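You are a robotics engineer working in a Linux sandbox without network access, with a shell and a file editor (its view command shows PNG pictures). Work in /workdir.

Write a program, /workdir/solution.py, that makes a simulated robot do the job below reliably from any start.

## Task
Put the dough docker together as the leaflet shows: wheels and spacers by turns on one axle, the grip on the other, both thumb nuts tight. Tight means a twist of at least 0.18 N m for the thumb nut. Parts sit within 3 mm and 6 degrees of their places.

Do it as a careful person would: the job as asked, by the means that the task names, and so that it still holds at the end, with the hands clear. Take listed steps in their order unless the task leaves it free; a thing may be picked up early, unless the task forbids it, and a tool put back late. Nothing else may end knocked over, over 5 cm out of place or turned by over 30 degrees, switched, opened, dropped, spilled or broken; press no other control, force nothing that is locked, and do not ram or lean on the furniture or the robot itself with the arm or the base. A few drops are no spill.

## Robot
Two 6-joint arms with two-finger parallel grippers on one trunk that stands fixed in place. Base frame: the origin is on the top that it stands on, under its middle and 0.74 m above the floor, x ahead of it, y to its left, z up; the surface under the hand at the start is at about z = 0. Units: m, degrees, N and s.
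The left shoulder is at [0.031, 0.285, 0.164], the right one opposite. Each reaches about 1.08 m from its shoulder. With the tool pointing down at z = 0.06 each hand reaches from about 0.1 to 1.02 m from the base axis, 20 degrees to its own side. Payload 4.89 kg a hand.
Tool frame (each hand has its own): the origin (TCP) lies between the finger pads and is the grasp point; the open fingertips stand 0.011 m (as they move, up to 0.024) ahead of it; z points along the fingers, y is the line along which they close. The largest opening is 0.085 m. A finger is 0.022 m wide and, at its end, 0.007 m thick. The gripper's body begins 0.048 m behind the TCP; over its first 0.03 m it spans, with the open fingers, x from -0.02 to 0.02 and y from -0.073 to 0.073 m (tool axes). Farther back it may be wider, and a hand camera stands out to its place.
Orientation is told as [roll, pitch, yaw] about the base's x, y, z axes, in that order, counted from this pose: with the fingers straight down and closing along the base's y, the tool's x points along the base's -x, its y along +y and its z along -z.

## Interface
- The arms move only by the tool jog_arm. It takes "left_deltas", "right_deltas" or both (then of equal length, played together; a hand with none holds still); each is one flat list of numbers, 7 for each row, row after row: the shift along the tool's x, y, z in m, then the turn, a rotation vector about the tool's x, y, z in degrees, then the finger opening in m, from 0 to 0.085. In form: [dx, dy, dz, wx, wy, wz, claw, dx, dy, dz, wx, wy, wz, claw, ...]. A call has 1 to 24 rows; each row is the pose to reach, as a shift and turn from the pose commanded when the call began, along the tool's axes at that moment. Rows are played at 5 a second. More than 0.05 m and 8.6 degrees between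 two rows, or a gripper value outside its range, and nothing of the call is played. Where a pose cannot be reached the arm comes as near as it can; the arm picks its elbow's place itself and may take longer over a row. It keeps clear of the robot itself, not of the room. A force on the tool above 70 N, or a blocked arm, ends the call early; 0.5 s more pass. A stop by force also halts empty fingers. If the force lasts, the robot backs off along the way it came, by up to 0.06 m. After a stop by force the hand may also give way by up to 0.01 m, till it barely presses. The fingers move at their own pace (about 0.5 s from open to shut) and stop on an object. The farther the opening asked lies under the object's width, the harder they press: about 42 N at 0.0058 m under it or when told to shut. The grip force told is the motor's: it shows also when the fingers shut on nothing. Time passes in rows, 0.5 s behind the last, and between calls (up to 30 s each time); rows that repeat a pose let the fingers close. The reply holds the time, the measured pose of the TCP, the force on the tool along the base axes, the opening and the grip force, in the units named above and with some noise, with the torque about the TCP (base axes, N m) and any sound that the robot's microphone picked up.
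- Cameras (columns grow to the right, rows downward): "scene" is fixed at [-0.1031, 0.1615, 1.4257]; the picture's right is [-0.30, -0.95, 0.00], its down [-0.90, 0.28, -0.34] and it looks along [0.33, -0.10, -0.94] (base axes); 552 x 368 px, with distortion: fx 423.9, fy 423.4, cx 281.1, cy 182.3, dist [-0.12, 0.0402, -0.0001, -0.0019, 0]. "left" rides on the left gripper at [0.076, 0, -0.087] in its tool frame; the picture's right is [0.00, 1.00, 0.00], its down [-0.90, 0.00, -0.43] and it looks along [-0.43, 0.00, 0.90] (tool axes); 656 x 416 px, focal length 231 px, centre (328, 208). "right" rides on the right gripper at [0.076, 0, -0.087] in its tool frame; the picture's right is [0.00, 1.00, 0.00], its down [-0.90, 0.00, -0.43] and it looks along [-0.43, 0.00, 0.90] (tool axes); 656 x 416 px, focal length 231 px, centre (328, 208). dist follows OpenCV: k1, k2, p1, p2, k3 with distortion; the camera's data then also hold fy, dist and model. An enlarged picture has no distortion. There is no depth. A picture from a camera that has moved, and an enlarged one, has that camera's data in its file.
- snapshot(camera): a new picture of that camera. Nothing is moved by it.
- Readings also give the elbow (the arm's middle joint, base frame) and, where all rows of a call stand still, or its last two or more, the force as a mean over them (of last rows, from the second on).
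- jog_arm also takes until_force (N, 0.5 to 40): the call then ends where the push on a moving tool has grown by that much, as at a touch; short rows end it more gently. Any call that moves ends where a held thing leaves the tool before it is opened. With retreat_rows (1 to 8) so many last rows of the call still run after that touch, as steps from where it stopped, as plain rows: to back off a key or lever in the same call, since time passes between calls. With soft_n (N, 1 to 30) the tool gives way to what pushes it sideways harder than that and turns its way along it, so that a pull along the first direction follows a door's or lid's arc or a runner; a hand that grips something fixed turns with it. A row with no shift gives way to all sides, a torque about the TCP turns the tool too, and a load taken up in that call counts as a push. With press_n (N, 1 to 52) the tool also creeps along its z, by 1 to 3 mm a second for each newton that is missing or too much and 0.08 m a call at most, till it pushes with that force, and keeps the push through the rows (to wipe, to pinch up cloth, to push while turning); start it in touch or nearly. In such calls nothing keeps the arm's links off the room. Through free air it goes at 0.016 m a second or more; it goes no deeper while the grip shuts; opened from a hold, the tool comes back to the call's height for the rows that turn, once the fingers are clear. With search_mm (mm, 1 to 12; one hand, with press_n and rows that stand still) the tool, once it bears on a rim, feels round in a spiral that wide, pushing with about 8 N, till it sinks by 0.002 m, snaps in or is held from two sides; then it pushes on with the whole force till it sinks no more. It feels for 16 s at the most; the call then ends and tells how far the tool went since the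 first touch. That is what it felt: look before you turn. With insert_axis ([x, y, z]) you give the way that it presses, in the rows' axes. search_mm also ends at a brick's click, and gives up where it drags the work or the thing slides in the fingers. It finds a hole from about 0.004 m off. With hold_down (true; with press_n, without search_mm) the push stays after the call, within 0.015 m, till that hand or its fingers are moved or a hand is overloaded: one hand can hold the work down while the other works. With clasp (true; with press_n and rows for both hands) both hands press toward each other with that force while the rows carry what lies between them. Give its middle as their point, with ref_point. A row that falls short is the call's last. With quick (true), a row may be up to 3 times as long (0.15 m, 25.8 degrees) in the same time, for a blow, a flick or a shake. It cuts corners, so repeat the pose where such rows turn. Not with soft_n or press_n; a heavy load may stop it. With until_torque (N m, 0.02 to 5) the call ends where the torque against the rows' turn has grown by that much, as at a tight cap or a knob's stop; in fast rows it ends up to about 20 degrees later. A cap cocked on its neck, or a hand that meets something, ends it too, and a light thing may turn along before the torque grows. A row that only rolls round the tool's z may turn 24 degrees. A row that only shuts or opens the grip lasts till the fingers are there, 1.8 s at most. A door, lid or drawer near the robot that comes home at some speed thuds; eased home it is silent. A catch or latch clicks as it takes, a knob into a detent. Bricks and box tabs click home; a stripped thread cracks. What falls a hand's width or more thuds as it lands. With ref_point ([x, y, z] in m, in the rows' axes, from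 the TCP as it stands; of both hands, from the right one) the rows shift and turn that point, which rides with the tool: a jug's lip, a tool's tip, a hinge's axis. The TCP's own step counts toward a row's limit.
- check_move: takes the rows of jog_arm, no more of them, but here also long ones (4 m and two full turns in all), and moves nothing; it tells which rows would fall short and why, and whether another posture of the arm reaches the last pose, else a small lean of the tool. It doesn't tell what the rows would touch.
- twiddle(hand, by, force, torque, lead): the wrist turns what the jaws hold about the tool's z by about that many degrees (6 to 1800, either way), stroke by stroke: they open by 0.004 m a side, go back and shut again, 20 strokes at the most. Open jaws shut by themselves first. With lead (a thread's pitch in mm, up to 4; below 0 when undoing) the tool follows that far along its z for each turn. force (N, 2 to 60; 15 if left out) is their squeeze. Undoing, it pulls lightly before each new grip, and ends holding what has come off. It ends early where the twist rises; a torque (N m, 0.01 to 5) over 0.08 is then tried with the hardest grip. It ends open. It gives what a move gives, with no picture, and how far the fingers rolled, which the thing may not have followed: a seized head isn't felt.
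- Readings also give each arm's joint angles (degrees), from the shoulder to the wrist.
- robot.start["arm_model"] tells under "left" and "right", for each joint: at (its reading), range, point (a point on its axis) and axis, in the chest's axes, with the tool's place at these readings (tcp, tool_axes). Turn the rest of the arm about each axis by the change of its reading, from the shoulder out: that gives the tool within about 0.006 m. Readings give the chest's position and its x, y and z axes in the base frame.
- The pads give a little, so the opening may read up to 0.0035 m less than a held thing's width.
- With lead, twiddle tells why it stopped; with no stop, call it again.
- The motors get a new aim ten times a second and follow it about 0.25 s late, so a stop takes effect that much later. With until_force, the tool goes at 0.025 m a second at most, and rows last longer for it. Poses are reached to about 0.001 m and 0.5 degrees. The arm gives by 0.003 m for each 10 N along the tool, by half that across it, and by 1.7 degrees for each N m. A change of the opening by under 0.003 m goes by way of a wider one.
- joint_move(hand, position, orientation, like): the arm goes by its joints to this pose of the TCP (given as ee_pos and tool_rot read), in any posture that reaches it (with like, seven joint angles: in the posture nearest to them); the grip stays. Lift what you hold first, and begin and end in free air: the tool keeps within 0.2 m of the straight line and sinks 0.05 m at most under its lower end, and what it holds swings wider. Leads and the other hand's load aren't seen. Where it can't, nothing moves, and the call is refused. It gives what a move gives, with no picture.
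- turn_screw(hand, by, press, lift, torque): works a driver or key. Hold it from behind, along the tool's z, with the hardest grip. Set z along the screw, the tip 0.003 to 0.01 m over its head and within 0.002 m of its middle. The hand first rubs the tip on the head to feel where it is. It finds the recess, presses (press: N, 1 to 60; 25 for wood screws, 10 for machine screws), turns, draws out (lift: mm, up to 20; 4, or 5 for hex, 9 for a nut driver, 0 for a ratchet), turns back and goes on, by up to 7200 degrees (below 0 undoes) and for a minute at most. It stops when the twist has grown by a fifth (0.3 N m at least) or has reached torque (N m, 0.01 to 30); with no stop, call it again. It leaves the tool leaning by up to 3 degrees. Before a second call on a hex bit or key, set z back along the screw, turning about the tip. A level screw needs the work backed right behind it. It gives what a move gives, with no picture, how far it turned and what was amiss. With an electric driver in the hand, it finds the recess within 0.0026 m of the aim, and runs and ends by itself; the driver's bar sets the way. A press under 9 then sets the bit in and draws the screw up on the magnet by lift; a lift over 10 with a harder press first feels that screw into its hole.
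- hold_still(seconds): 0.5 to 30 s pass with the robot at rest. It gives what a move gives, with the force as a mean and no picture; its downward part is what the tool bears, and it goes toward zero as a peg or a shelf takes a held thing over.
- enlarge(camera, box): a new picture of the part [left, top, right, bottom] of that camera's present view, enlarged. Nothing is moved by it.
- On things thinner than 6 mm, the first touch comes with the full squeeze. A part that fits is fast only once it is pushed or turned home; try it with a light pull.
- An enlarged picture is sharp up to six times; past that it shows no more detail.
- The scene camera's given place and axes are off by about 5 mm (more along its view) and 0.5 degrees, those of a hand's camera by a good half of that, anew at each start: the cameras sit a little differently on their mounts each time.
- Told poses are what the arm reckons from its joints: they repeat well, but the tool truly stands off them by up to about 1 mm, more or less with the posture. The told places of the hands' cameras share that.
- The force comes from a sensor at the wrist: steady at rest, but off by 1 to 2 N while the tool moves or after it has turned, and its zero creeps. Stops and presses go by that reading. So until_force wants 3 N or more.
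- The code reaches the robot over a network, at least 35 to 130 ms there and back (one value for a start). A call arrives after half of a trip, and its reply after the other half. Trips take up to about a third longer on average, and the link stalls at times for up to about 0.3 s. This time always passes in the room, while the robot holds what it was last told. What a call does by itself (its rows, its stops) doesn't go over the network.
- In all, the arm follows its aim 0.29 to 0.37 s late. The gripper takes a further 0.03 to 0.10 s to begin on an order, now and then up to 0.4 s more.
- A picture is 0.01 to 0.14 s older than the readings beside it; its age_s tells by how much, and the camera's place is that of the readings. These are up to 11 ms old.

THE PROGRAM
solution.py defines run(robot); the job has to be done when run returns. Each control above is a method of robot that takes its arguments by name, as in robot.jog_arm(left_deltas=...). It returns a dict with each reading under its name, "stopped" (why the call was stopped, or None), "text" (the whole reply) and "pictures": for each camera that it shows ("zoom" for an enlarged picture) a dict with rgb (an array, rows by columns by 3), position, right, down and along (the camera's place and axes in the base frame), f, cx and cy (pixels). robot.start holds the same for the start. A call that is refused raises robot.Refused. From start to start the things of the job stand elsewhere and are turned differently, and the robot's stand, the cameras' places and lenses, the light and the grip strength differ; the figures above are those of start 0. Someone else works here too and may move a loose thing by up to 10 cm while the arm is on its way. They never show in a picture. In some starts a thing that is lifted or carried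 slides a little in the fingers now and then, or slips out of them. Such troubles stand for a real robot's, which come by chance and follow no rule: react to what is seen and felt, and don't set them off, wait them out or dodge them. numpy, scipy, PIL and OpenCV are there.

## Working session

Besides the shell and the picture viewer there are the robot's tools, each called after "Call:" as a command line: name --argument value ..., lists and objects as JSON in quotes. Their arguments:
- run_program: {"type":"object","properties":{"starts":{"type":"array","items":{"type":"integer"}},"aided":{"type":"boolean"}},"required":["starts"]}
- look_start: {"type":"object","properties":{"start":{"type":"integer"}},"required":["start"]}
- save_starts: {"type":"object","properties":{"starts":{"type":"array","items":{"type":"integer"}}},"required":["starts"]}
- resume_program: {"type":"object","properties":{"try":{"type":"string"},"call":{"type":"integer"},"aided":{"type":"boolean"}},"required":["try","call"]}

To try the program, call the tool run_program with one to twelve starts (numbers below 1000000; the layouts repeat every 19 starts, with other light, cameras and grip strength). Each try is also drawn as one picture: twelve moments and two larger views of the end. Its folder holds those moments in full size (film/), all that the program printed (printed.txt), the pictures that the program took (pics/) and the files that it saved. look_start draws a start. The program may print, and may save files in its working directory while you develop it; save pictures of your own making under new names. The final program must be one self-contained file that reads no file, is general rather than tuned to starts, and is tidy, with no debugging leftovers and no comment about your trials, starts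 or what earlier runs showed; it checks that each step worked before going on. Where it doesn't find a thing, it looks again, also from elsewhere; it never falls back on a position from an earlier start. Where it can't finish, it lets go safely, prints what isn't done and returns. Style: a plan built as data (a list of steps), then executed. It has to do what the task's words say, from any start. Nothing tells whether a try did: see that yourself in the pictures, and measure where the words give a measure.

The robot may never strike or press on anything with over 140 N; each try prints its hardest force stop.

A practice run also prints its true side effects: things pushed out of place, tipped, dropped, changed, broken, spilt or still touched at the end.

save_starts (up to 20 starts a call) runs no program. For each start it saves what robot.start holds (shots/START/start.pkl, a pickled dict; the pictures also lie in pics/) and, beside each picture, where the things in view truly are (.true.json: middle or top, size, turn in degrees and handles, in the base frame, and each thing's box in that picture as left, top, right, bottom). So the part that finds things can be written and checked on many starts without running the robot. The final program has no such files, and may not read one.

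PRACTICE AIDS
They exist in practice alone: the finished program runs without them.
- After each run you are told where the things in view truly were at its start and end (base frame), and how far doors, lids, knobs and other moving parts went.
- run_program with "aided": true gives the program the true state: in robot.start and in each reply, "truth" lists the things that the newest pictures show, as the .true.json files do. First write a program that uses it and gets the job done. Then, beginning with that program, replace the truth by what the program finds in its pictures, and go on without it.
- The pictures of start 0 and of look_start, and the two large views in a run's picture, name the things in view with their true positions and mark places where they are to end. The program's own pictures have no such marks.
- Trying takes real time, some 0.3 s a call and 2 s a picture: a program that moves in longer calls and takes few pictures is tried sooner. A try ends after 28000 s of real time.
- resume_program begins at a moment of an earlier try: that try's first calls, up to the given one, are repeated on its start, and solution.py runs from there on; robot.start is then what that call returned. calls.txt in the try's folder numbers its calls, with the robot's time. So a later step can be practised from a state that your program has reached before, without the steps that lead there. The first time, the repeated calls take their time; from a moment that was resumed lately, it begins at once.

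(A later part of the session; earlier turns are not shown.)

```bash
cd /workdir && cat src/i_scene.py src/j_job.py | head -400
```

```text
# ---------------------------------------------------------------- what is known of the table

PLACES = {**AXLES, "axles": np.zeros(3)}
RAILS = np.array([-15 * MM, 85 * MM, 0])  # where the side plate lies on its board
PITCH, THREAD = MM, 6 * MM  # a nut takes the thread this far above its seat
ENOUGH = 70  # a picture with fewer samples of a large thing's edges tells nothing sure


class Lost(Setback):
    """A thing is not where it was last seen."""


@dataclass(frozen=True)
class Step:
    action: str
    part: Shape
    axle: str
    seat: float  # the height of the part's underside after the step

    def __str__(self):
        return f"{self.action.replace('_', ' ')}: {self.part.name}, {self.axle}, {self.seat / MM:.0f} mm up"

    @property
    def low(self):
        """How far down the part's underside is brought in the hand, at the most."""
        return self.seat + (THREAD - 2 * MM if self.part is NUT else 0)

    @property
    def caught(self):
        """A part whose underside stays above this height is caught on top of its axle."""
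        return max(self.low, THREADED) + 4.5 * MM

    def seated(self, excess=0.0, spin=0.0):
        """The part at its place, or so far above it, in the frame's axes."""
        return Thing(self.part, upright(PLACES[self.axle] + (self.seat + excess + self.part.height / 2) * UP, spin))


def assembled(parts):
    """The frame with parts on it as one shape. A wheel may turn, so its spikes only count as hiding things."""
    if not parts:
        return FRAME
    rims, tubes, solids = list(FRAME.rims), list(FRAME.tubes), list(FRAME.solids)
    for part in parts:
        spiked = part.shape is WHEEL
        rims += [edge + np.outer([1, 0, 0, 0], part.pose.p) for edge in part.shape.rims[:-1 if spiked else None]]
        tubes += [] if spiked else [bar + np.r_[part.pose.p, np.zeros(5)] for bar in part.shape.tubes]
        solids += part.solids()
    return replace(FRAME, name="docker", rims=rims, tubes=tubes, solids=solids)


def surroundings(thing, margin=0.008):
    """Points all round a thing."""
    return thing.pose.p + (thing.shape.size + margin) * np.vstack([SPIKES, UP, -UP])


class Scene:
    """Where the things were last seen."""

    def __init__(self, backdrop_solids):
        self.furniture = CAMERA_POST + backdrop_solids
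        self.boards, self.loose, self.doubtful = [], [], []
        self.docker = None
        self.fitted = {}  # for each step begun, its part on the frame, in the frame's axes

    def solids(self, *but):
        things = [thing for thing in (*self.boards, self.docker, *self.loose) if thing and thing not in but]
        return [TABLE, *self.furniture, *(solid for thing in things for solid in thing.solids())]

    def place(self, step):
        return self.docker.pose @ upright(PLACES[step.axle])

    def note(self, step, part):
        """Note how a step's part sits on the frame; None if it does not."""
        self.fitted = {key: value for key, value in {**self.fitted, step: part}.items() if value}
        self.docker.shape = assembled(self.fitted.values())

    def excess(self, step):
        """How far a step's part is above its seat."""
        return self.fitted[step].pose.p[2] - step.seated().pose.p[2]

    def take_stock(self, views, wanted):
        """Find the docker and the wanted numbers of loose parts anew; returns whether all were surely found."""
        chart, solids, ground = Chart(views, self.furniture), list(self.furniture), [TABLE]
        docker = assembled(self.fitted.values())
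        found, sure, self.doubtful = {}, True, []
        for shape, count in {BOARD: 2, docker: 1, **wanted}.items():
            matches = chart.find(shape, count, solids, ground) if count else []
            found[shape] = [thing for thing, _ in matches]
            self.doubtful += [thing for thing, score in matches if score < SURE]
            sure &= sum(score >= SURE for _, score in matches) == count
            (ground if shape is BOARD else solids).extend(solid for thing in found[shape] for solid in thing.solids())
        rails = [board.pose.out(RAILS) for board in self.boards if board.shape is PEG_BOARD] + [plate.pose.p for plate in found[PLATE]]
        self.boards = with_rails(found[BOARD], rails[0]) if rails and found[BOARD] else found[BOARD]
        self.docker = next(iter(found[docker]), self.docker)
        self.loose = [part for shape in wanted for part in found[shape]]
        return sure

    def track(self, views, covers=(), ends=(0,)):
        """Measure the docker's pose anew; returns whether the newest picture shows enough of it for that."""
        solids = self.solids(self.docker) + list(covers)
        if len(views[-1].outline(self.docker, solids)[0]) < ENOUGH:
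            return False
        found, _ = locate(self.docker, views, solids, 0.006, ends)
        if match(found, views[-1:], solids) < LIKELY:
            raise Lost("the frame is not where it was")
        self.docker.pose = found.pose
        return True

    def check_tall(self, view):
        """Make sure that the things that a hand could run into still stand where they did, as far as they are in sight."""
        for thing in [self.docker] + [part for part in self.loose if part.shape is GRIP]:
            solids = self.solids(thing)
            if len(view.outline(thing, solids)[0]) >= ENOUGH and match(settle(thing, [view], solids), [view], solids) < GONE:
                raise Lost(f"the {thing.shape.name} has been moved")


def with_rails(boards, place):
    """The boards, with the rails and the peg on the one where the rails come nearest to a place."""
    board, pose = min(((board, board.pose @ upright([0, 0, 0], end)) for board in boards for end in (0, 180)),
                      key=lambda option: np.linalg.norm(option[1].out(RAILS) - place))
    return [Thing(PEG_BOARD, pose) if other is board else other for other in boards]


# ---------------------------------------------------------------- the job

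SNUG, TIGHT, TWIST = 0.15, 0.21, 0.28  # N m; a thumb nut is tight from 0.18 on
USUAL = 7  # the cost of a grasp that is not worth bettering
DRIFT = 0.003  # N m by which the wrist's sensor may be off for each degree that it has rolled


def first(options, count=12):
    return itertools.islice(options, count)


class Job:
    def __init__(self, robot, plan):
        self.arms, self.scene, self.plan = Arms(robot), None, plan
        self.held = dict.fromkeys(HANDS)  # a part in the tool's axes
        self.attempt, self.taken, self.slack = 0, None, 0.0  # in this step: the try, the last grasp, and the cut in the margins
        self.tried = []  # poses of the tool in all grasps so far
        self.stale = True
        self.chance = np.random.default_rng(0)

    # ---- getting about

    def space(self, hand, slack=0.0):
        return Space(hand, self.scene.solids(), self.arms.joints(OTHER[hand]), max(slack, self.slack))

    def width(self, hand):
        return self.held[hand].shape.width if self.held[hand] else self.arms.claw[hand]

    def go(self, hand, goal, beyond=()):
        """Move to a pose on a clear way, if there is one and the poses beyond it are in reach too."""
        path = self.space(hand).way(self.arms.pose(hand), goal, self.width(hand), self.held[hand])
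        while path:
            leg, path = path[:ROWS_PER_CALL - 1], path[ROWS_PER_CALL - 1:]
            if not self.arms.reaches(hand, [*leg[3::4], leg[-1], *(() if path else beyond)]):
                return False
            self.arms.follow(hand, leg)
        return path is not None

    def parks(self, hand):
        space = self.space(hand)
        return sorted((pose_of(hand, *spot) for spot in PARKS), key=lambda pose: -min(space.room([pose], WIDE), 2 * AMPLE))

    def step_aside(self, hand):
        """Move a hand to its side of the table; returns whether there was a way."""
        parks = self.parks(hand)
        return self.arms.pose(hand).gap(parks[0])[0] < 0.01 or any(self.go(hand, pose) for pose in parks)

    def park(self, hand):
        """Move a hand aside, if need be after the other one."""
        if not (self.step_aside(hand) or self.step_aside(OTHER[hand]) and self.step_aside(hand)):
            raise Setback(f"the {hand} hand finds no way aside")

    def space_when_parked(self, hand, *but):
        return Space(hand, self.scene.solids(*but), joints_for(OTHER[hand], self.parks(OTHER[hand])[0]), self.slack)

    # ---- looking

    def look(self, hand, points=None):
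        view = self.arms.view(hand, points)
        view.screens += finger_boxes(self.arms.pose(OTHER[hand]), self.arms.opening(OTHER[hand]))
        view.screens += [screen for side in HANDS for screen in arm_screens(side, self.arms.joints(side))]
        if self.held[hand]:
            view.screens += Thing(self.held[hand].shape, view.tool @ self.held[hand].pose).solids()
        return view

    def go_and_face(self, hand, target, points, unlike=(), near=None):
        """Move to where the camera sees the points round a target; each attempt at a step prefers other places."""
        joints = self.arms.joints(hand) if near is None else joints_for(hand, near)
        options = lookouts(self.space(hand), joints, target, points, self.width(hand), self.held[hand], unlike)
        passed = list(first(options, 2 * self.attempt))
        if not any(self.go(hand, pose) for pose in itertools.chain(first(options), passed)):
            raise Setback(f"the {hand} hand finds no place to look from")

    def first_survey(self):
        """Both hands look over the table together; the same pictures tell where the cameras sit and the leaflet stands."""
        views = {hand: [] for hand in HANDS}
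        for spot in SURVEY:
            ends = {hand: (self.arms.pose(hand), pose_of(hand, *spot)) for hand in HANDS}
            count = max(len(along_joints(hand, *ends[hand])) for hand in HANDS)
            stop = self.arms.play({hand: along_joints(hand, *ends[hand], count) + [ends[hand][1]] for hand in HANDS})
            if stop:
                raise Setback(f"the survey was stopped: {stop}")
            for hand in HANDS:
                views[hand].append(self.look(hand))
        points = {}
        for hand in HANDS:
            self.arms.mount[hand], points[hand] = calibrate(views[hand])
        self.scene = Scene(backdrop(np.vstack(list(points.values()))))
        return sum(views.values(), [])

    def tour(self, spots):
        """Pictures from near those of the spots that the hands can get to, never twice the same."""
        views = []
        for hand in HANDS:
            self.park(OTHER[hand])
            poses = [pose_of(hand, *(spot + self.chance.uniform(-1, 1, 5) * (0.02, 0.02, 0.01, 12, 4))) for spot in spots]
            views += [self.look(hand) for pose in poses if self.go(hand, pose)]
        return views

    def survey(self, step):
        """Find all that is still needed, from further places too if something is missing, and see whether a lost part fell on its axle."""
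        needed = [other.part for other in self.plan if not self.scene or other not in self.scene.fitted]
        wanted = {shape: needed.count(shape) - sum(bool(held and held.shape is shape) for held in self.held.values())
                  for shape in (GRIP, PLATE, WHEEL, SPACER, NUT)}
        views = self.tour(SURVEY) if self.scene else self.first_survey()
        if not self.scene.take_stock(views, wanted):
            self.scene.take_stock(views + self.tour(FURTHER), wanted)
        if not self.scene.docker:
            raise Lost("the frame was not found")
        self.stale = False
        if self.taken and step not in self.scene.fitted and not any(self.held.values()):
            self.look_again(step)

    def inspect(self, hand, part):
        """Look at a loose part closely from two sides; if that leaves doubt, a third picture replaces the worse one."""
        top = part.pose.p + (abs(part.axis[2]) * part.shape.height / 2 + 0.002) * UP
        solids, views, sides = self.scene.solids(part), [], []
        while len(sides) < 3:
            self.go_and_face(hand, top, top + part.shape.size * np.array(SPIKES), sides)
            if not sides:
                self.scene.check_tall(self.look(hand))
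            views.append(self.look(hand, surroundings(part, 0.012)))
            sides.append(views[-1].camera.p - top)
            if len(views) == 2:
                found, score = locate(part, views, solids)
                if score > SURE:
                    part.pose = found.pose
                    return views
                views.remove(min(views, key=lambda view: match(found, [view], solids)))
        raise Lost(f"the {part.shape.name} is not where it was")

    def look_at_docker(self, hand, step):
        corners = itertools.product((-0.085, 0.085), (-0.035, 0.035), (step.seat, STUD_TOP))
        return self.look(hand, self.scene.docker.pose.out(list(corners)))

    def see_docker(self, hand, step, near):
        """Measure the docker's pose from a place near a pose of the tool; returns the picture."""
        target = at_height(self.scene.place(step).p, STUD_TOP)
        tops = self.scene.docker.pose.out([[x, y, STUD_TOP + 0.003] for x in (-0.068, 0, 0.068) for y in (-0.02, 0.02)])
        views = []
        for _ in range(3):
            self.go_and_face(hand, target, tops, [view.camera.p - target for view in views], near)
            views.append(self.look_at_docker(hand, step))
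            if self.scene.track(views, ends=(0,) if self.scene.fitted else (0, 180)):
                return views[-1]
        raise Setback("the frame is not in sight")

    def see_held(self, hand):
        """Measure how the part lies between the fingers; returns whether that is about as expected."""
        held = self.held[hand]
        view = self.arms.view(hand, self.arms.pose(hand).out(surroundings(held)))
        found, score = locate_in_hand(held, view)
        if score < LIKELY:
            self.put_back(hand)
            raise Lost(f"the {held.shape.name} does not lie in the hand as it should")
        self.held[hand] = found
        return np.linalg.norm(found.pose.p - held.pose.p) < 3 * MM and angle(found.axis, held.axis) < 6

    def sits_on_axle(self, hand, step, aslant=False):
        """Note how a step's part sits on its axle; returns whether it is there. One that is caught on top counts as loose."""
        self.scene.note(step, None)
        views = []
        for _ in range(3):
            part, tool = Thing(step.part, self.scene.docker.pose @ step.seated().pose), self.arms.pose(hand)
            top = part.pose.p + (step.part.height / 2 + 0.002) * UP
            if views or aslant or angle(tool.R[:, 2], -UP) > 20 or np.linalg.norm((tool.p - top)[:2]) > 0.04:
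                self.go_and_face(hand, top, top + step.part.width / 2 * np.array(SPIKES), [UP] + [view.camera.p - top for view in views])
            views.append(self.look_at_docker(hand, step))
            self.scene.track(views, part.solids())
            found, score = locate_on_axle(Thing(step.part, self.scene.docker.pose @ step.seated().pose), views, self.scene.solids())
            local = self.scene.docker.pose.inverse() @ found.pose
            excess = local.p[2] - step.seated().pose.p[2]
            if score > SURE and step.seat + excess < step.caught + 2 * MM:
                self.scene.note(step, step.seated(excess, bearing(local.R[:, 0]) if step.part is NUT else 0))
                return True
        if score > SURE:
            self.scene.loose.append(found)
        return False

    def look_again(self, step):
        hand = max(HANDS, key=lambda hand: SIDE[hand] * self.scene.place(step).p[1])
        self.park(OTHER[hand])
        self.sits_on_axle(hand, step, aslant=True)

    def see_on_axle(self, hand, step):
        if not self.sits_on_axle(hand, step):
            raise Lost(f"the {step.part.name} is not on the frame")

    # ---- taking a part

    def grasps(self, hand, part, sequel):
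        """Grasps of a loose part; sequel gives the ways to go on from a grasp, each with its cost."""
        space, joints, costs = self.space_when_parked(hand, part), self.arms.joints(hand), {}

        def bonus(grasp):
            key = (*np.round(grasp.held.pose.R[:, 0 if part.shape is PLATE else 2], 1), round(grasp.held.pose.p[0] / 0.02))
            if key not in costs:
                costs[key] = next(sequel(space, joints, grasp), [None])[0]
            shyness = sum(4 for pose in self.tried if np.all(np.less(pose.gap(grasp.tool), (0.02, 25))))
            return costs[key] and costs[key] + shyness

        return grasps(space, joints, part, bonus)

    def grasps_to_set(self, hand, part, step):
        """Grasps after which a part can be set on its place."""
        return self.grasps(hand, part, lambda space, joints, grasp: settings(space, joints, grasp.held, self.scene.place(step), step.low))

    def grasps_to_lay(self, hand, part):
        """Grasps after which a part can be laid on free ground."""
        spots = free_spots(self.scene.solids(part), part.shape)
        return self.grasps(hand, part, lambda *grasp: layings(*grasp, spots))

    def choose(self, step):
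        """A hand and a loose part for a step: what is set on with the least trouble, else what can be laid elsewhere."""
        def awkwardness(hand, part):
            across, on_top = max(0, -SIDE[hand] * part.pose.p[1]), part.pose.p[2] > SHOULDER
            return 30 * across + 3 * (1 - abs(part.axis[2])) + 30 * (part in self.scene.doubtful) - 100 * on_top

        def priced(ways):
            return cheapest(options, lambda choice: next(((max(cost - USUAL, 0), choice) for cost, _ in ways(*choice)), None))

        options = [(awkwardness(hand, part), (hand, part)) for part in self.scene.loose if part.shape is step.part for hand in HANDS]
        if not options:
            raise Lost(f"no {step.part.name} was found")
        ranked = itertools.chain(priced(lambda *choice: self.grasps_to_set(*choice, step)), priced(self.grasps_to_lay))
        return next(ranked, min(options, key=lambda option: option[0]))[1]

    def take(self, step):
        """Get a part for a step into a hand; one that can't be set on from where it lies is laid elsewhere first."""
        for _ in range(5):
            hand, part = self.choose(step)
            self.park(OTHER[hand])
            self.arms.claw[hand] = WIDE
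            views = self.inspect(hand, part)
            if self.pick(hand, part, views, self.grasps_to_set(hand, part, step)):
                return hand
            if self.pick(hand, part, views, self.grasps_to_lay(hand, part)):
                if not self.lay_down(hand):
                    self.put_back(hand)
            elif self.slack < 3 * MM:
                self.slack += 2 * MM
            elif not (self.drag(hand, part) or self.drag(OTHER[hand], part)):
                break
        raise Setback(f"no way to take a {step.part.name}")

    def drag(self, hand, part):
        """Drag a part out of a place where the fingers can't get round it; returns whether there was a way."""
        self.park(OTHER[hand])
        for tool, shift in first(drags(self.space_when_parked(hand, part), self.arms.joints(hand), part)):
            self.arms.claw[hand] = SHUT
            if self.go(hand, backed_off(tool, APPROACH), [tool, tool.shifted(shift)]):
                self.arms.line(hand, backed_off(tool, 0.012))
                if self.arms.feel(hand, backed_off(tool, -0.008), 4, 2 * MM):
                    self.arms.wipe(hand, shift)
                    part.pose = part.pose.shifted(shift)
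                self.arms.line(hand, backed_off(self.arms.pose(hand), APPROACH), 0.015)
                return True
        return False

    def pick(self, hand, part, views, options):
        """Take up an inspected part by the first of the grasps that the hand gets to; returns whether there was one."""
        for _, grasp in first(options):
            self.arms.claw[hand] = grasp.opening
            if self.go(hand, backed_off(grasp.tool, APPROACH), [grasp.tool, grasp.tool.shifted(grasp.lift[-1])]):
                break
        else:
            return False
        self.tried.append(grasp.tool)
        solids, view = self.scene.solids(part), self.look(hand, surroundings(part))
        found = settle(part, views + [view], solids)
        if match(found, [view], solids) < LIKELY:
            raise Lost(f"the {part.shape.name} has been moved")
        grasp.tool = found.pose @ part.pose.inverse() @ grasp.tool
        self.reach_for(hand, part.shape, grasp.tool)
        self.shut_on(hand, part.shape, grasp.tool)
```

```bash
cd /workdir && cat src/i_scene.py src/j_job.py | tail -n +401; cat src/k_run.py
```

```text
        self.scene.loose.remove(part)
        self.held[hand], self.taken = Thing(part.shape, self.arms.pose(hand).inverse() @ grasp.tool @ grasp.held.pose), grasp
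        self.arms.follow(hand, along_line(self.arms.pose(hand), grasp.tool.shifted(grasp.lift[0]), 0.008)
                         + [grasp.tool.shifted(shift) for shift in grasp.lift[1:]])
        if not self.grips(hand, part.shape):
            raise Lost(f"the {part.shape.name} has slipped from the fingers")
        return True

    def reach_for(self, hand, shape, tool):
        """Bring the open fingers round a part."""
        self.arms.line(hand, backed_off(tool, 0.022))
        if self.arms.feel(hand, tool, 6) and self.arms.pose(hand).gap(tool)[0] > 2 * MM:
            raise Lost(f"the fingers met something on their way to the {shape.name}")

    def shut_on(self, hand, shape, tool):
        self.arms.line(hand, tool)
        opening = self.arms.claw[hand]
        self.arms.set_claw(hand, SHUT)
        if not self.grips(hand, shape):
            self.arms.set_claw(hand, opening)
            raise Lost(f"the fingers did not shut on the {shape.name}")

    def grips(self, hand, shape):
        return abs(self.arms.opening(hand) - shape.width) < 3.5 * MM

    def let_go(self, hand, shape):
        """Open the fingers a little and draw them off."""
        self.held[hand] = None
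        self.arms.set_claw(hand, shape.width + 0.01)
        self.arms.line(hand, backed_off(self.arms.pose(hand), APPROACH), 0.015)

    def set_down(self, hand, tool):
        """Lower the held part from above a pose of the tool till it touches, and leave it there."""
        held = self.held[hand]
        if not self.arms.feel(hand, tool.shifted(8 * MM * UP), 5):
            self.arms.feel(hand, tool.shifted(-2 * MM * UP), 5, 2 * MM)
        self.scene.loose.append(Thing(held.shape, self.arms.pose(hand) @ held.pose))
        self.let_go(hand, held.shape)

    def lay_down(self, hand):
        """Set the held part down on free ground; returns whether there was a way."""
        spots = free_spots(self.scene.solids(), self.held[hand].shape)
        for _, tool in first(layings(self.space(hand), self.arms.joints(hand), self.taken, spots)):
            if self.go(hand, tool.shifted(0.05 * UP), [tool]):
                self.set_down(hand, tool)
                return True
        return False

    def put_back(self, hand):
        """Set the held part down where it was taken, or else on free ground."""
        tool, lift = self.taken.tool, self.taken.lift
        if self.go(hand, tool.shifted(lift[-1])):
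            self.arms.line(hand, tool.shifted(lift[0]), 0.015)
            self.set_down(hand, tool)
        elif not self.lay_down(hand):
            raise Setback(f"no place to set the {self.held[hand].shape.name} down")

    # ---- putting a part on

    def setting(self, hand, step):
        """Ways to lower the held part on the step's place."""
        options = settings(self.space(hand, MM), self.arms.joints(hand), self.held[hand], self.scene.place(step), step.low)
        options = [choice for _, choice in first(options, 6)]
        if not options:
            self.put_back(hand)
            raise Setback(f"no way to set the {step.part.name} on")
        return options

    def go_over_place(self, hand, step):
        for place, lowest in self.setting(hand, step):
            if self.go(hand, tool_over(self.held[hand], place), [tool_for(self.held[hand], place, lowest)]):
                return place, lowest
        raise Setback(f"no way to bring the {step.part.name} over its place")

    def hover(self, hand, step):
        """Bring the held part right over its place; returns that place and how low the part can be taken."""
        for _ in range(2):  # where the close picture does not bear the frame's pose out, that is measured once more
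            place, _ = self.setting(hand, step)[0]
            view = self.see_docker(hand, step, tool_over(self.held[hand], place))
            for _ in range(3):
                place, lowest = self.go_over_place(hand, step)
                if self.see_held(hand):
                    break
            with suppress(Lost):
                self.scene.track([view, self.look_at_docker(hand, step)])
                break
        seen = self.scene.place(step)
        return seen if step.part is PLATE else Pose(seen.p, place.R), lowest

    def lower(self, hand, step, place, lowest):
        """Lower the held part till it touches; where it is caught on the axle's end, press a little, then feel round for the way."""
        held = self.held[hand]

        def caught():
            return self.grips(hand, held.shape) and (self.arms.pose(hand) @ held.pose).p[2] - held.shape.height / 2 > step.caught

        for height in (HOVER - 4 * MM, STUD_TOP + 2 * MM):
            self.arms.line(hand, tool_for(held, place, height))
        for force in (5, 9):
            self.arms.feel(hand, tool_for(held, place, lowest - MM), force, np.clip((STUD_TOP - lowest) / 20, MM, 3 * MM))
            if not caught():
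                return
        self.arms.search(hand)
        if caught():
            raise Setback(f"the {held.shape.name} does not go on")

    def put_on(self, step):
        """Take a part and set it on the frame."""
        hand = next((hand for hand in HANDS if self.held[hand]), None) or self.take(step)
        self.park(OTHER[hand])
        self.lower(hand, step, *self.hover(hand, step))
        self.let_go(hand, step.part)
        self.see_on_axle(hand, step)

    def slide_on(self, step):
        if step in self.scene.fitted:
            self.look_again(step)
        if step not in self.scene.fitted:
            self.put_on(step)
        if abs(self.scene.excess(step)) > 3 * MM:
            raise Setback(f"the {step.part.name} is not on its seat")
        self.scene.note(step, step.seated())

    # ---- screwing a nut on

    def screw_on(self, step):
        if step not in self.scene.fitted:
            self.put_on(step)
        brace = next(other for other in self.plan if other.axle != step.axle)
        team = self.hold_frame(step, brace)
        self.go_over_nut(step, team)
        self.see_on_axle(team.hand, step)
        self.go_over_nut(step, team)
        tight = self.run_down(step, team)
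        self.let_go(team.hand, NUT)
        self.see_on_axle(team.hand, step)
        self.step_aside(team.hand)
        self.let_go(OTHER[team.hand], brace.part)
        if not tight or self.scene.excess(step) > 2 * MM:
            raise Setback("the nut is not tight yet")
        self.scene.note(step, step.seated())

    def on_nut(self, step, yaw):
        """The pose of the upright tool with its pads on the nut's rim."""
        nut = self.scene.docker.pose @ self.scene.fitted[step].pose
        return Pose(nut.p + (fingertip(NUT.width) - 2 * MM) * UP, tool_down(yaw))

    def over_nut(self, step, team):
        return [backed_off(self.on_nut(step, yaw), APPROACH) for yaw in np.linspace(team.first_yaw, team.last_yaw, 4)]

    def go_over_nut(self, step, team):
        self.arms.claw[team.hand] = HOLDS[NUT].opening
        if not any(self.go(team.hand, pose) for pose in self.over_nut(step, team)):
            raise Setback("no way to the nut")

    def hold_frame(self, step, brace):
        """Take hold of the part of another step, so that the frame can't turn with a nut and the other hand gets to that."""
        spaces = {hand: self.space_when_parked(hand) for hand in HANDS}
        joints = {hand: self.arms.joints(hand) for hand in HANDS}
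        point, post = self.on_nut(step, 0).p - self.scene.excess(step) * UP, self.scene.place(brace).p
        for team in first(teamworks(spaces, joints, point, post, brace.part), 30):
            helper = OTHER[team.hand]
            space = Space(team.hand, self.scene.solids(), joints_for(helper, team.hold))
            if any(space.way(self.parks(team.hand)[0], pose, HOLDS[NUT].opening) for pose in self.over_nut(step, team)):
                self.park(team.hand)
                self.arms.claw[helper] = HOLDS[brace.part].opening
                if self.go(helper, backed_off(team.hold, APPROACH), [team.hold]):
                    break
        else:
            raise Setback("no way to hold the frame while the nut is turned")
        self.scene.check_tall(self.look(helper))
        self.reach_for(helper, brace.part, team.hold)
        self.shut_on(helper, brace.part, team.hold)
        return team

    def run_down(self, step, team):
        """Turn a nut stroke by stroke, slowly once it is snug; returns whether it came tight."""
        hand, flats = team.hand, bearing((self.scene.docker.pose @ self.scene.fitted[step].pose).R[:, 0]) + 15
        yaw = team.last_yaw + (bearing(-self.arms.pose(hand).R[:, 0]) - team.last_yaw + 10) % 360 - 10
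        self.reach_for(hand, NUT, self.on_nut(step, yaw))
        total, snug, tight = 0, False, False
        while not tight and total < 360 * (THREAD / PITCH + 3):
            self.arms.claw[hand] = HOLDS[NUT].opening
            start = team.first_yaw - (team.first_yaw - flats) % 30
            self.arms.roll(hand, yaw - start, wait=4)
            zero, sweep = self.arms.twist(hand), min(start - team.last_yaw, 300)
            self.shut_on(hand, NUT, self.on_nut(step, start))
            if snug:
                tight, snug = self.wring(hand, sweep, zero), False
            else:
                snug = self.spin(hand, sweep)
            turned = (start - bearing(-self.arms.pose(hand).R[:, 0]) + 15) % 360 - 15
            yaw = flats = start - turned
            total += max(turned, 30)
            self.scene.note(step, step.seated(max(self.scene.excess(step) - PITCH * turned / 360, 0)))
        return tight

    def spin(self, hand, sweep):
        """Turn a nut fast, in parts too short for the sensor to drift far; returns whether it came snug."""
        count = int(np.ceil(sweep / 100))
        part = sweep / count
        return any(self.arms.roll(hand, part, wait=1, sink=PITCH * part / 360, until_torque=SNUG) for _ in range(count))

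    def wring(self, hand, sweep, zero):
        """Turn a nut on in small steps till the twist is ample, unless it runs free or the pads slip; returns whether it is tight."""
        most = 0
        for turned in range(3, int(min(sweep, 60)), 3):
            self.arms.roll(hand, 3)
            twist = self.arms.twist(hand) - zero - DRIFT * turned
            most = max(most, twist)
            if most > TWIST or twist < most - 0.08 or (turned > 6 and most < SNUG / 3):
                break
        return most > TIGHT

    # ---- when things go wrong

    def withdraw(self):
        """Raise the hands clear of the parts, and note what they have lost."""
        self.arms.rest()
        for hand in HANDS:
            if self.held[hand] and not self.grips(hand, self.held[hand].shape):
                self.held[hand], self.stale = None, True
            tool = self.arms.pose(hand)
            if not self.held[hand] and tool.p[2] < 0.16:
                if self.arms.claw[hand] == SHUT:
                    self.arms.set_claw(hand, min(self.arms.opening(hand) + 0.01, WIDE))
                self.arms.play({hand: along_line(tool, backed_off(tool, APPROACH), 0.015)})
                tool = self.arms.pose(hand)
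            if underside(tool, self.held[hand]) < HOVER:
                self.arms.play({hand: along_line(tool, tool.shifted((HOVER - underside(tool, self.held[hand])) * UP), 0.015)})
            self.arms.claw[hand] = SHUT if self.held[hand] else WIDE

    def finish(self):
        """Set down what the hands hold, and move them aside."""
        self.withdraw()
        for hand in HANDS:
            if self.held[hand]:
                self.put_back(hand)
        for hand in HANDS:
            self.park(hand)


# ---------------------------------------------------------------- the plan

TRIES = 8


def build_plan():
    """The leaflet's steps, in its order."""
    plan, height = [], BASE_TOP
    for part in (WHEEL, SPACER) * 3 + (WHEEL,):
        plan.append(Step("slide_on", part, "wheel axle", height))
        height += part.height
    plan += [Step("slide_on", GRIP, "grip axle", BASE_TOP), Step("slide_on", PLATE, "axles", SHOULDER)]
    return plan + [Step("screw_on", NUT, axle, SHOULDER + PLATE.height) for axle in AXLES]


def carry_out(job, step):
    """Try a step till it has worked; returns whether it has."""
    job.taken, job.slack = None, 0.0
    for attempt in range(TRIES):
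        job.attempt = attempt
        try:
            if attempt:
                job.withdraw()
            if job.stale:
                job.survey(step)
            getattr(job, step.action)(step)
            return True
        except Exception as trouble:  # after a refused call or a fault as well, the step is tried afresh
            print(f"{step}: {trouble}")
            job.stale |= type(trouble) is not Setback
    return False


def run(robot):
    plan = build_plan()
    job, todo = Job(robot, plan), list(plan)
    while todo and carry_out(job, todo[0]):
        print(f"done, {todo.pop(0)}")
    try:
        job.finish()
    except (Setback, robot.Refused) as trouble:
        print(f"the hands could not be moved aside: {trouble}")
    for step in todo:
        print(f"NOT done, {step}")
```

```bash
cd /workdir && cat src/x_dev.py; tail -30 runs/031_start135/printed.txt; sed -n '295,320p' runs/031_start135/calls.txt
```

```text
# ======== development only
import pickle, time, traceback, base64, zlib, sys
np.set_printoptions(suppress=True, linewidth=200, precision=1)
DEV = dict(calls=0, log=[], states={}, robot=None, truth=[], clock=0.0)
SHAPES = dict(wheel=WHEEL, spacer=SPACER, nut=NUT, grip=GRIP, plate=PLATE, frame=FRAME, board=BOARD, peg=PEG_BOARD)
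TRUE_NAMES = {'wheel': 'spiked wheel', 'spacer': 'spacer', 'nut': 'thumb nut', 'grip': 'wooden grip', 'side plate': 'side plate', 'frame': 'docker frame', 'docker': 'docker frame'}
import builtins
def say(*a):
    with open('log.txt', 'a') as f: builtins.print(f"[{DEV['calls']} {DEV['clock']:.0f}s]", *a, file=f)
def told(*a):
    say('>>>', *a)
    if sys.exc_info()[0] and not issubclass(sys.exc_info()[0], Setback): builtins.print(traceback.format_exc())
    if not str(a[0]).startswith('done'): builtins.print(DEV['calls'], *a)
class Counted:
    def __init__(s, r): s.r = r; s.start = r.start; s.Refused = r.Refused
    def __getattr__(s, k):
        f = getattr(s.r, k)
        def g(**kw):
            DEV['calls'] += 1
            out = f(**kw); DEV['clock'] = out.get('clock', DEV['clock'])
            if out.get('truth'): DEV['truth'] = out['truth']
            for key in out:
                if 'sound' in key or 'hear' in key or 'microph' in key: say('SOUND', key, out[key])
            if k == 'check_move' and any('fall short' in key and val for key, val in out.items()): say('CHECK', out['text'][:600])
            if out.get('stopped') and 'until_force' not in kw and 'until_torque' not in kw: say('STOP', out['stopped'][:150])
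            return out
        return g
def plain(x):
    if isinstance(x, Pose): return ('Pose', x.p, x.R)
    if isinstance(x, Thing): return ('Thing', plain(x.shape), plain(x.pose))
    if isinstance(x, Shape): return ('Shape', next((k for k, v in SHAPES.items() if v is x), 'docker'))
    if isinstance(x, Box): return ('Box', plain(x.pose), x.low, x.high)
    if isinstance(x, Cylinder): return ('Cylinder', plain(x.pose), x.radius, x.low, x.high)
    if isinstance(x, View): return ('View', getattr(x, 'call', None), x.focus, x.centre, plain(x.tool), plain(x.mount), x.opening, plain(x.screens))
    if isinstance(x, (list, tuple)): return ('list', [plain(v) for v in x])
    if isinstance(x, dict): return ('dict', [(plain(k), plain(v)) for k, v in x.items()])
    return ('raw', x)
def unplain(x, pics=None):
    k = x[0]; u = lambda v: unplain(v, pics)
    if k == 'Pose': return Pose(x[1], x[2])
    if k == 'Thing': return Thing(u(x[1]), u(x[2]))
    if k == 'Shape': return SHAPES.get(x[1], FRAME)
    if k == 'Box': return Box(u(x[1]), x[2], x[3])
    if k == 'Cylinder': return Cylinder(u(x[1]), *x[2:])
    if k == 'View':
        v = View(dict(rgb=pics(x[1]), f=x[2], cx=x[3][0] + .5, cy=x[3][1] + .5), u(x[4]), u(x[5]), x[6]); v.screens = u(x[7]); v.call = x[1]; return v
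    if k == 'list': return [u(v) for v in x[1]]
    if k == 'dict': return {(tuple(u(a)) if a[0] == 'list' else u(a)): u(b) for a, b in x[1]}
    return x[1]
def off_truth(thing):
    T = [t for t in DEV['truth'] if t['name'] == TRUE_NAMES.get(thing.shape.name)]
    if not T: return ''
    p = thing.pose.p + (0.0625 * UP if thing.shape.stands else 0)
    t = min(T, key=lambda t: np.linalg.norm(p - t['centre']))
    return f"err {(p - t['centre']) * 1000} ttilt {t['tilt']}"
def tell(thing): return f"{thing.shape.name} {thing.pose.p * 1000} tilt {angle(thing.axis, UP):.0f} yaw {bearing(thing.pose.R[:, 0]):.1f}"
def record(kind, **kw):
    job = DEV.get('job')
    DEV['log'].append(dict(kind=kind, call=DEV['calls'], truth=DEV['truth'], fitted=plain(list(job.scene.fitted.values()) if job and job.scene else []), **{k: plain(v) for k, v in kw.items()}))
def hook(owner, name, after):
    f = owner[name] if isinstance(owner, dict) else getattr(owner, name)
    def g(*a, **k):
        out = f(*a, **k); after(out, *a, **k); return out
    if isinstance(owner, dict): owner[name] = g
    else: setattr(owner, name, g)
def h_view(v, *a, **k):
    v.call = DEV['calls']
def h_stock(sure, scene, views, wanted):
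    record('stock', views=views, things=[*scene.boards, *([scene.docker] if scene.docker else []), *scene.loose], furniture=scene.furniture)
    say('stock', sure, ' '.join(f"{t.shape.name[:2]}({t.pose.p[0]*1000:.0f},{t.pose.p[1]*1000:.0f},{t.pose.p[2]*1000:.0f})" for t in [scene.docker, *scene.loose] if t))
def h_inspect(views, job, hand, part):
    solids = job.scene.solids(part); record('inspect', views=views, thing=part, solids=solids)
    say('inspect', hand, tell(part), f'm {match(part, views, solids):.2f}', off_truth(part))
def h_docker(ok, scene, views, covers=(), ends=()):
    d = scene.docker; solids = scene.solids(d) + list(covers); record('docker', views=views, thing=d, solids=solids)
    say('docker', len(views), d.pose.p * 1000, f'yaw {bearing(d.pose.R[:, 0]):.1f} n {len(views[-1].outline(d, solids)[0])} m {match(d, views[-1:], solids):.2f}', off_truth(d))
def h_hand(out, held, view):
    record('hand', views=[view.at_hand()], thing=out[0], before=held, solids=[])
    say('in hand', 'shift', (out[0].pose.p - held.pose.p) * 1000, 'turn', Rot.from_matrix(out[0].pose.R @ held.pose.R.T).as_rotvec(degrees=True), f'm {out[1]:.2f}')
def h_axle(out, part, views, solids):
    record('axle', views=views, thing=out[0], before=part, solids=solids)
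    say('on axle', (out[0].pose.p - part.pose.p) * 1000, f'tilt {angle(out[0].axis, UP):.1f} m {out[1]:.2f}')
def h_take(hand, job, step):
    say('took', hand, f'lean {angle(job.held[hand].axis, -UP):.0f} from vertical {angle(job.taken.tool.R[:, 2], -UP):.0f} opening {job.arms.opening(hand)*1000:.1f} grip {job.arms.read(hand, "grasp_force")}')
def h_feel(touch, arms, hand, goal, *a):
    job = DEV['job']; held = job.held[hand]
    if held:
        P = arms.pose(hand) @ held.pose
        say(f'felt down to {(P.p[2] - held.shape.height / 2)*1000:.1f} short', (arms.pose(hand).p - goal.p) * 1000, 'F', arms.read(hand, 'ft_force'), 'touch' if touch else '')
    elif touch: say('felt something', (arms.pose(hand).p - goal.p) * 1000, 'F', arms.read(hand, 'ft_force'))
def h_search(_, arms, hand):
    held = DEV['job'].held[hand]; P = arms.pose(hand) @ held.pose
    say(f'SEARCH to {(P.p[2] - held.shape.height / 2)*1000:.1f}', P.p * 1000, 'F', arms.read(hand, 'ft_force'), {k: v for k, v in arms.readings.items() if not k.startswith(('left_', 'right_', 'chest', 'text', 'pictures', 'truth'))})
def h_team(team, job, step, brace):
    h = OTHER[team.hand]; say('team', team.hand, team.first_yaw, team.last_yaw, 'hold', team.hold.p * 1000, f'v {angle(team.hold.R[:, 2], -UP):.0f} open {job.arms.opening(h)*1000:.1f} F', job.arms.read(h, 'ft_force'))
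def snapshot_state(job):
    s = job.scene
    return dict(furniture=plain(s.furniture), boards=plain(s.boards), loose=plain(s.loose), docker=plain(s.docker.pose), fitted=plain({job.plan.index(k): v for k, v in s.fitted.items()}), mount=plain(job.arms.mount), claw=dict(job.arms.claw))
RESUME, STALE, FORCE_DRAG = None, False, False
def install():
    globals()['print'] = told
    hook(Arms, 'view', h_view); hook(Scene, 'take_stock', h_stock); hook(Job, 'inspect', h_inspect); hook(Scene, 'track', h_docker)
    hook(globals(), 'locate_in_hand', h_hand); hook(globals(), 'locate_on_axle', h_axle); hook(Job, 'take', h_take); hook(Arms, 'feel', h_feel); hook(Arms, 'search', h_search); hook(Job, 'hold_frame', h_team)
    def h_init(_, job, robot, plan):
        DEV['job'] = job
        if RESUME:
            st = pickle.loads(zlib.decompress(base64.b64decode(RESUME))); s = job.scene = Scene([]); DEV['calls'] += st['call']
            s.furniture, s.boards, s.loose, s.fitted = (unplain(st[k]) for k in ('furniture', 'boards', 'loose', 'fitted'))
            s.fitted = {plan[k]: v for k, v in s.fitted.items()}; s.docker = Thing(assembled(s.fitted.values()), unplain(st['docker']))
            job.arms.mount = unplain(st['mount']); job.arms.claw = st['claw']; job.stale = STALE
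            job.arms.robot.start = dict(pictures={h: dict(rgb=np.zeros((416, 656, 3)), f=st['focus'][h]) for h in HANDS})
        DEV['done'] = DEV['first'] = st['done'] if RESUME else 0
    hook(Job, '__init__', h_init)
    def h_step(ok, job, step):
        if ok:
            DEV['done'] += 1
            DEV['states'][DEV['done']] = dict(snapshot_state(job), call=DEV['calls'], done=DEV['done'], focus={h: job.arms.robot.start['pictures'][h]['f'] for h in HANDS})
    hook(globals(), 'carry_out', h_step)
    inner = carry_out
    def limited(job, step):
        k = job.plan.index(step)
        if k < DEV['first']: return True
        if STEPS and k >= DEV['first'] + STEPS: raise SystemExit
        return inner(job, step)
    globals()['carry_out'] = limited
    def h_roll(stop, arms, hand, degrees, **k):
        if True:
            P = arms.pose(hand); say(f"roll {degrees:.0f}", 'other F', arms.read(OTHER[hand], 'ft_force'), P.p * 1000, f'yaw {bearing(-P.R[:, 0]):.1f} F', arms.read(hand, 'ft_force'), 'T', (arms.read(hand, 'ft_torque') * 100).round(), f'open {arms.opening(hand)*1000:.1f}', 'STOP' if stop else '',
              [(t['name'][:2], t['centre'], t['yaw']) for t in DEV['truth'] if t['name'] == 'docker frame' or (t['name'] == 'thumb nut' and np.linalg.norm(P.p - t['centre']) < .04)] or '')
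    hook(Arms, 'roll', h_roll)
    def h_wring(ok, job, hand, sweep, zero):
        say('WRUNG', ok, f'{job.arms.twist(hand) - zero:.2f}')
    hook(Job, 'wring', h_wring)
    def h_wipe(_, arms, hand, shift):
        DEV['dragged'] = True; say('WIPE', shift * 1000, arms.pose(hand).p * 1000, 'F', arms.read(hand, 'ft_force'), arms.readings['text'][:300])
    hook(Arms, 'wipe', h_wipe)
    job_grasps = Job.grasps
    Job.grasps = lambda *a: iter(()) if FORCE_DRAG and not DEV.get('dragged') else job_grasps(*a)
STEPS = None
final_run = run
def run(robot):
    install(); t = time.time()
    try: final_run(Counted(robot))
    except SystemExit: pass
    except Exception: told(traceback.format_exc())
    told(f'end after {DEV.get("done")} steps; sim {DEV["clock"]:.0f} cpu {time.process_time():.0f} real {time.time() - t:.0f} mem {__import__("resource").getrusage(0).ru_maxrss // 1024}')
    pickle.dump(dict(log=DEV['log'], states=DEV['states']), open('dev.pkl', 'wb'))
311 screw on: nut, wheel axle, 114 mm up: the left hand finds no place to look from
312 screw on: nut, wheel axle, 114 mm up: the left hand finds no place to look from
313 screw on: nut, wheel axle, 114 mm up: the left hand finds no place to look from
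314 screw on: nut, wheel axle, 114 mm up: the left hand finds no place to look from
315 screw on: nut, wheel axle, 114 mm up: the left hand finds no place to look from
316 screw on: nut, wheel axle, 114 mm up: the left hand finds no place to look from
317 screw on: nut, wheel axle, 114 mm up: the left hand finds no place to look from
318 screw on: nut, wheel axle, 114 mm up: the left hand finds no place to look from
319 NOT done, screw on: nut, wheel axle, 114 mm up
319 NOT done, screw on: nut, grip axle, 114 mm up
319 end after 9 steps; sim 545 cpu 228 real 969 mem 360
295 408.6 s check_move
296 412.2 s jog_arm
297 412.3 s enlarge
298 412.7 s check_move
299 413.8 s jog_arm
300 413.8 s enlarge
301 414.2 s enlarge
302 416.4 s jog_arm
303 417.5 s jog_arm
304 422.2 s jog_arm
305 423.3 s jog_arm
306 424.9 s jog_arm
307 425.0 s enlarge
308 426.0 s check_move
309 431.1 s jog_arm
310 431.1 s check_move
311 432.6 s jog_arm
312 441.5 s hold_still
313 453.6 s hold_still
314 466.7 s hold_still
315 480.3 s hold_still
316 495.1 s hold_still
317 510.1 s hold_still
318 525.8 s hold_still
319 544.8 s hold_still
```

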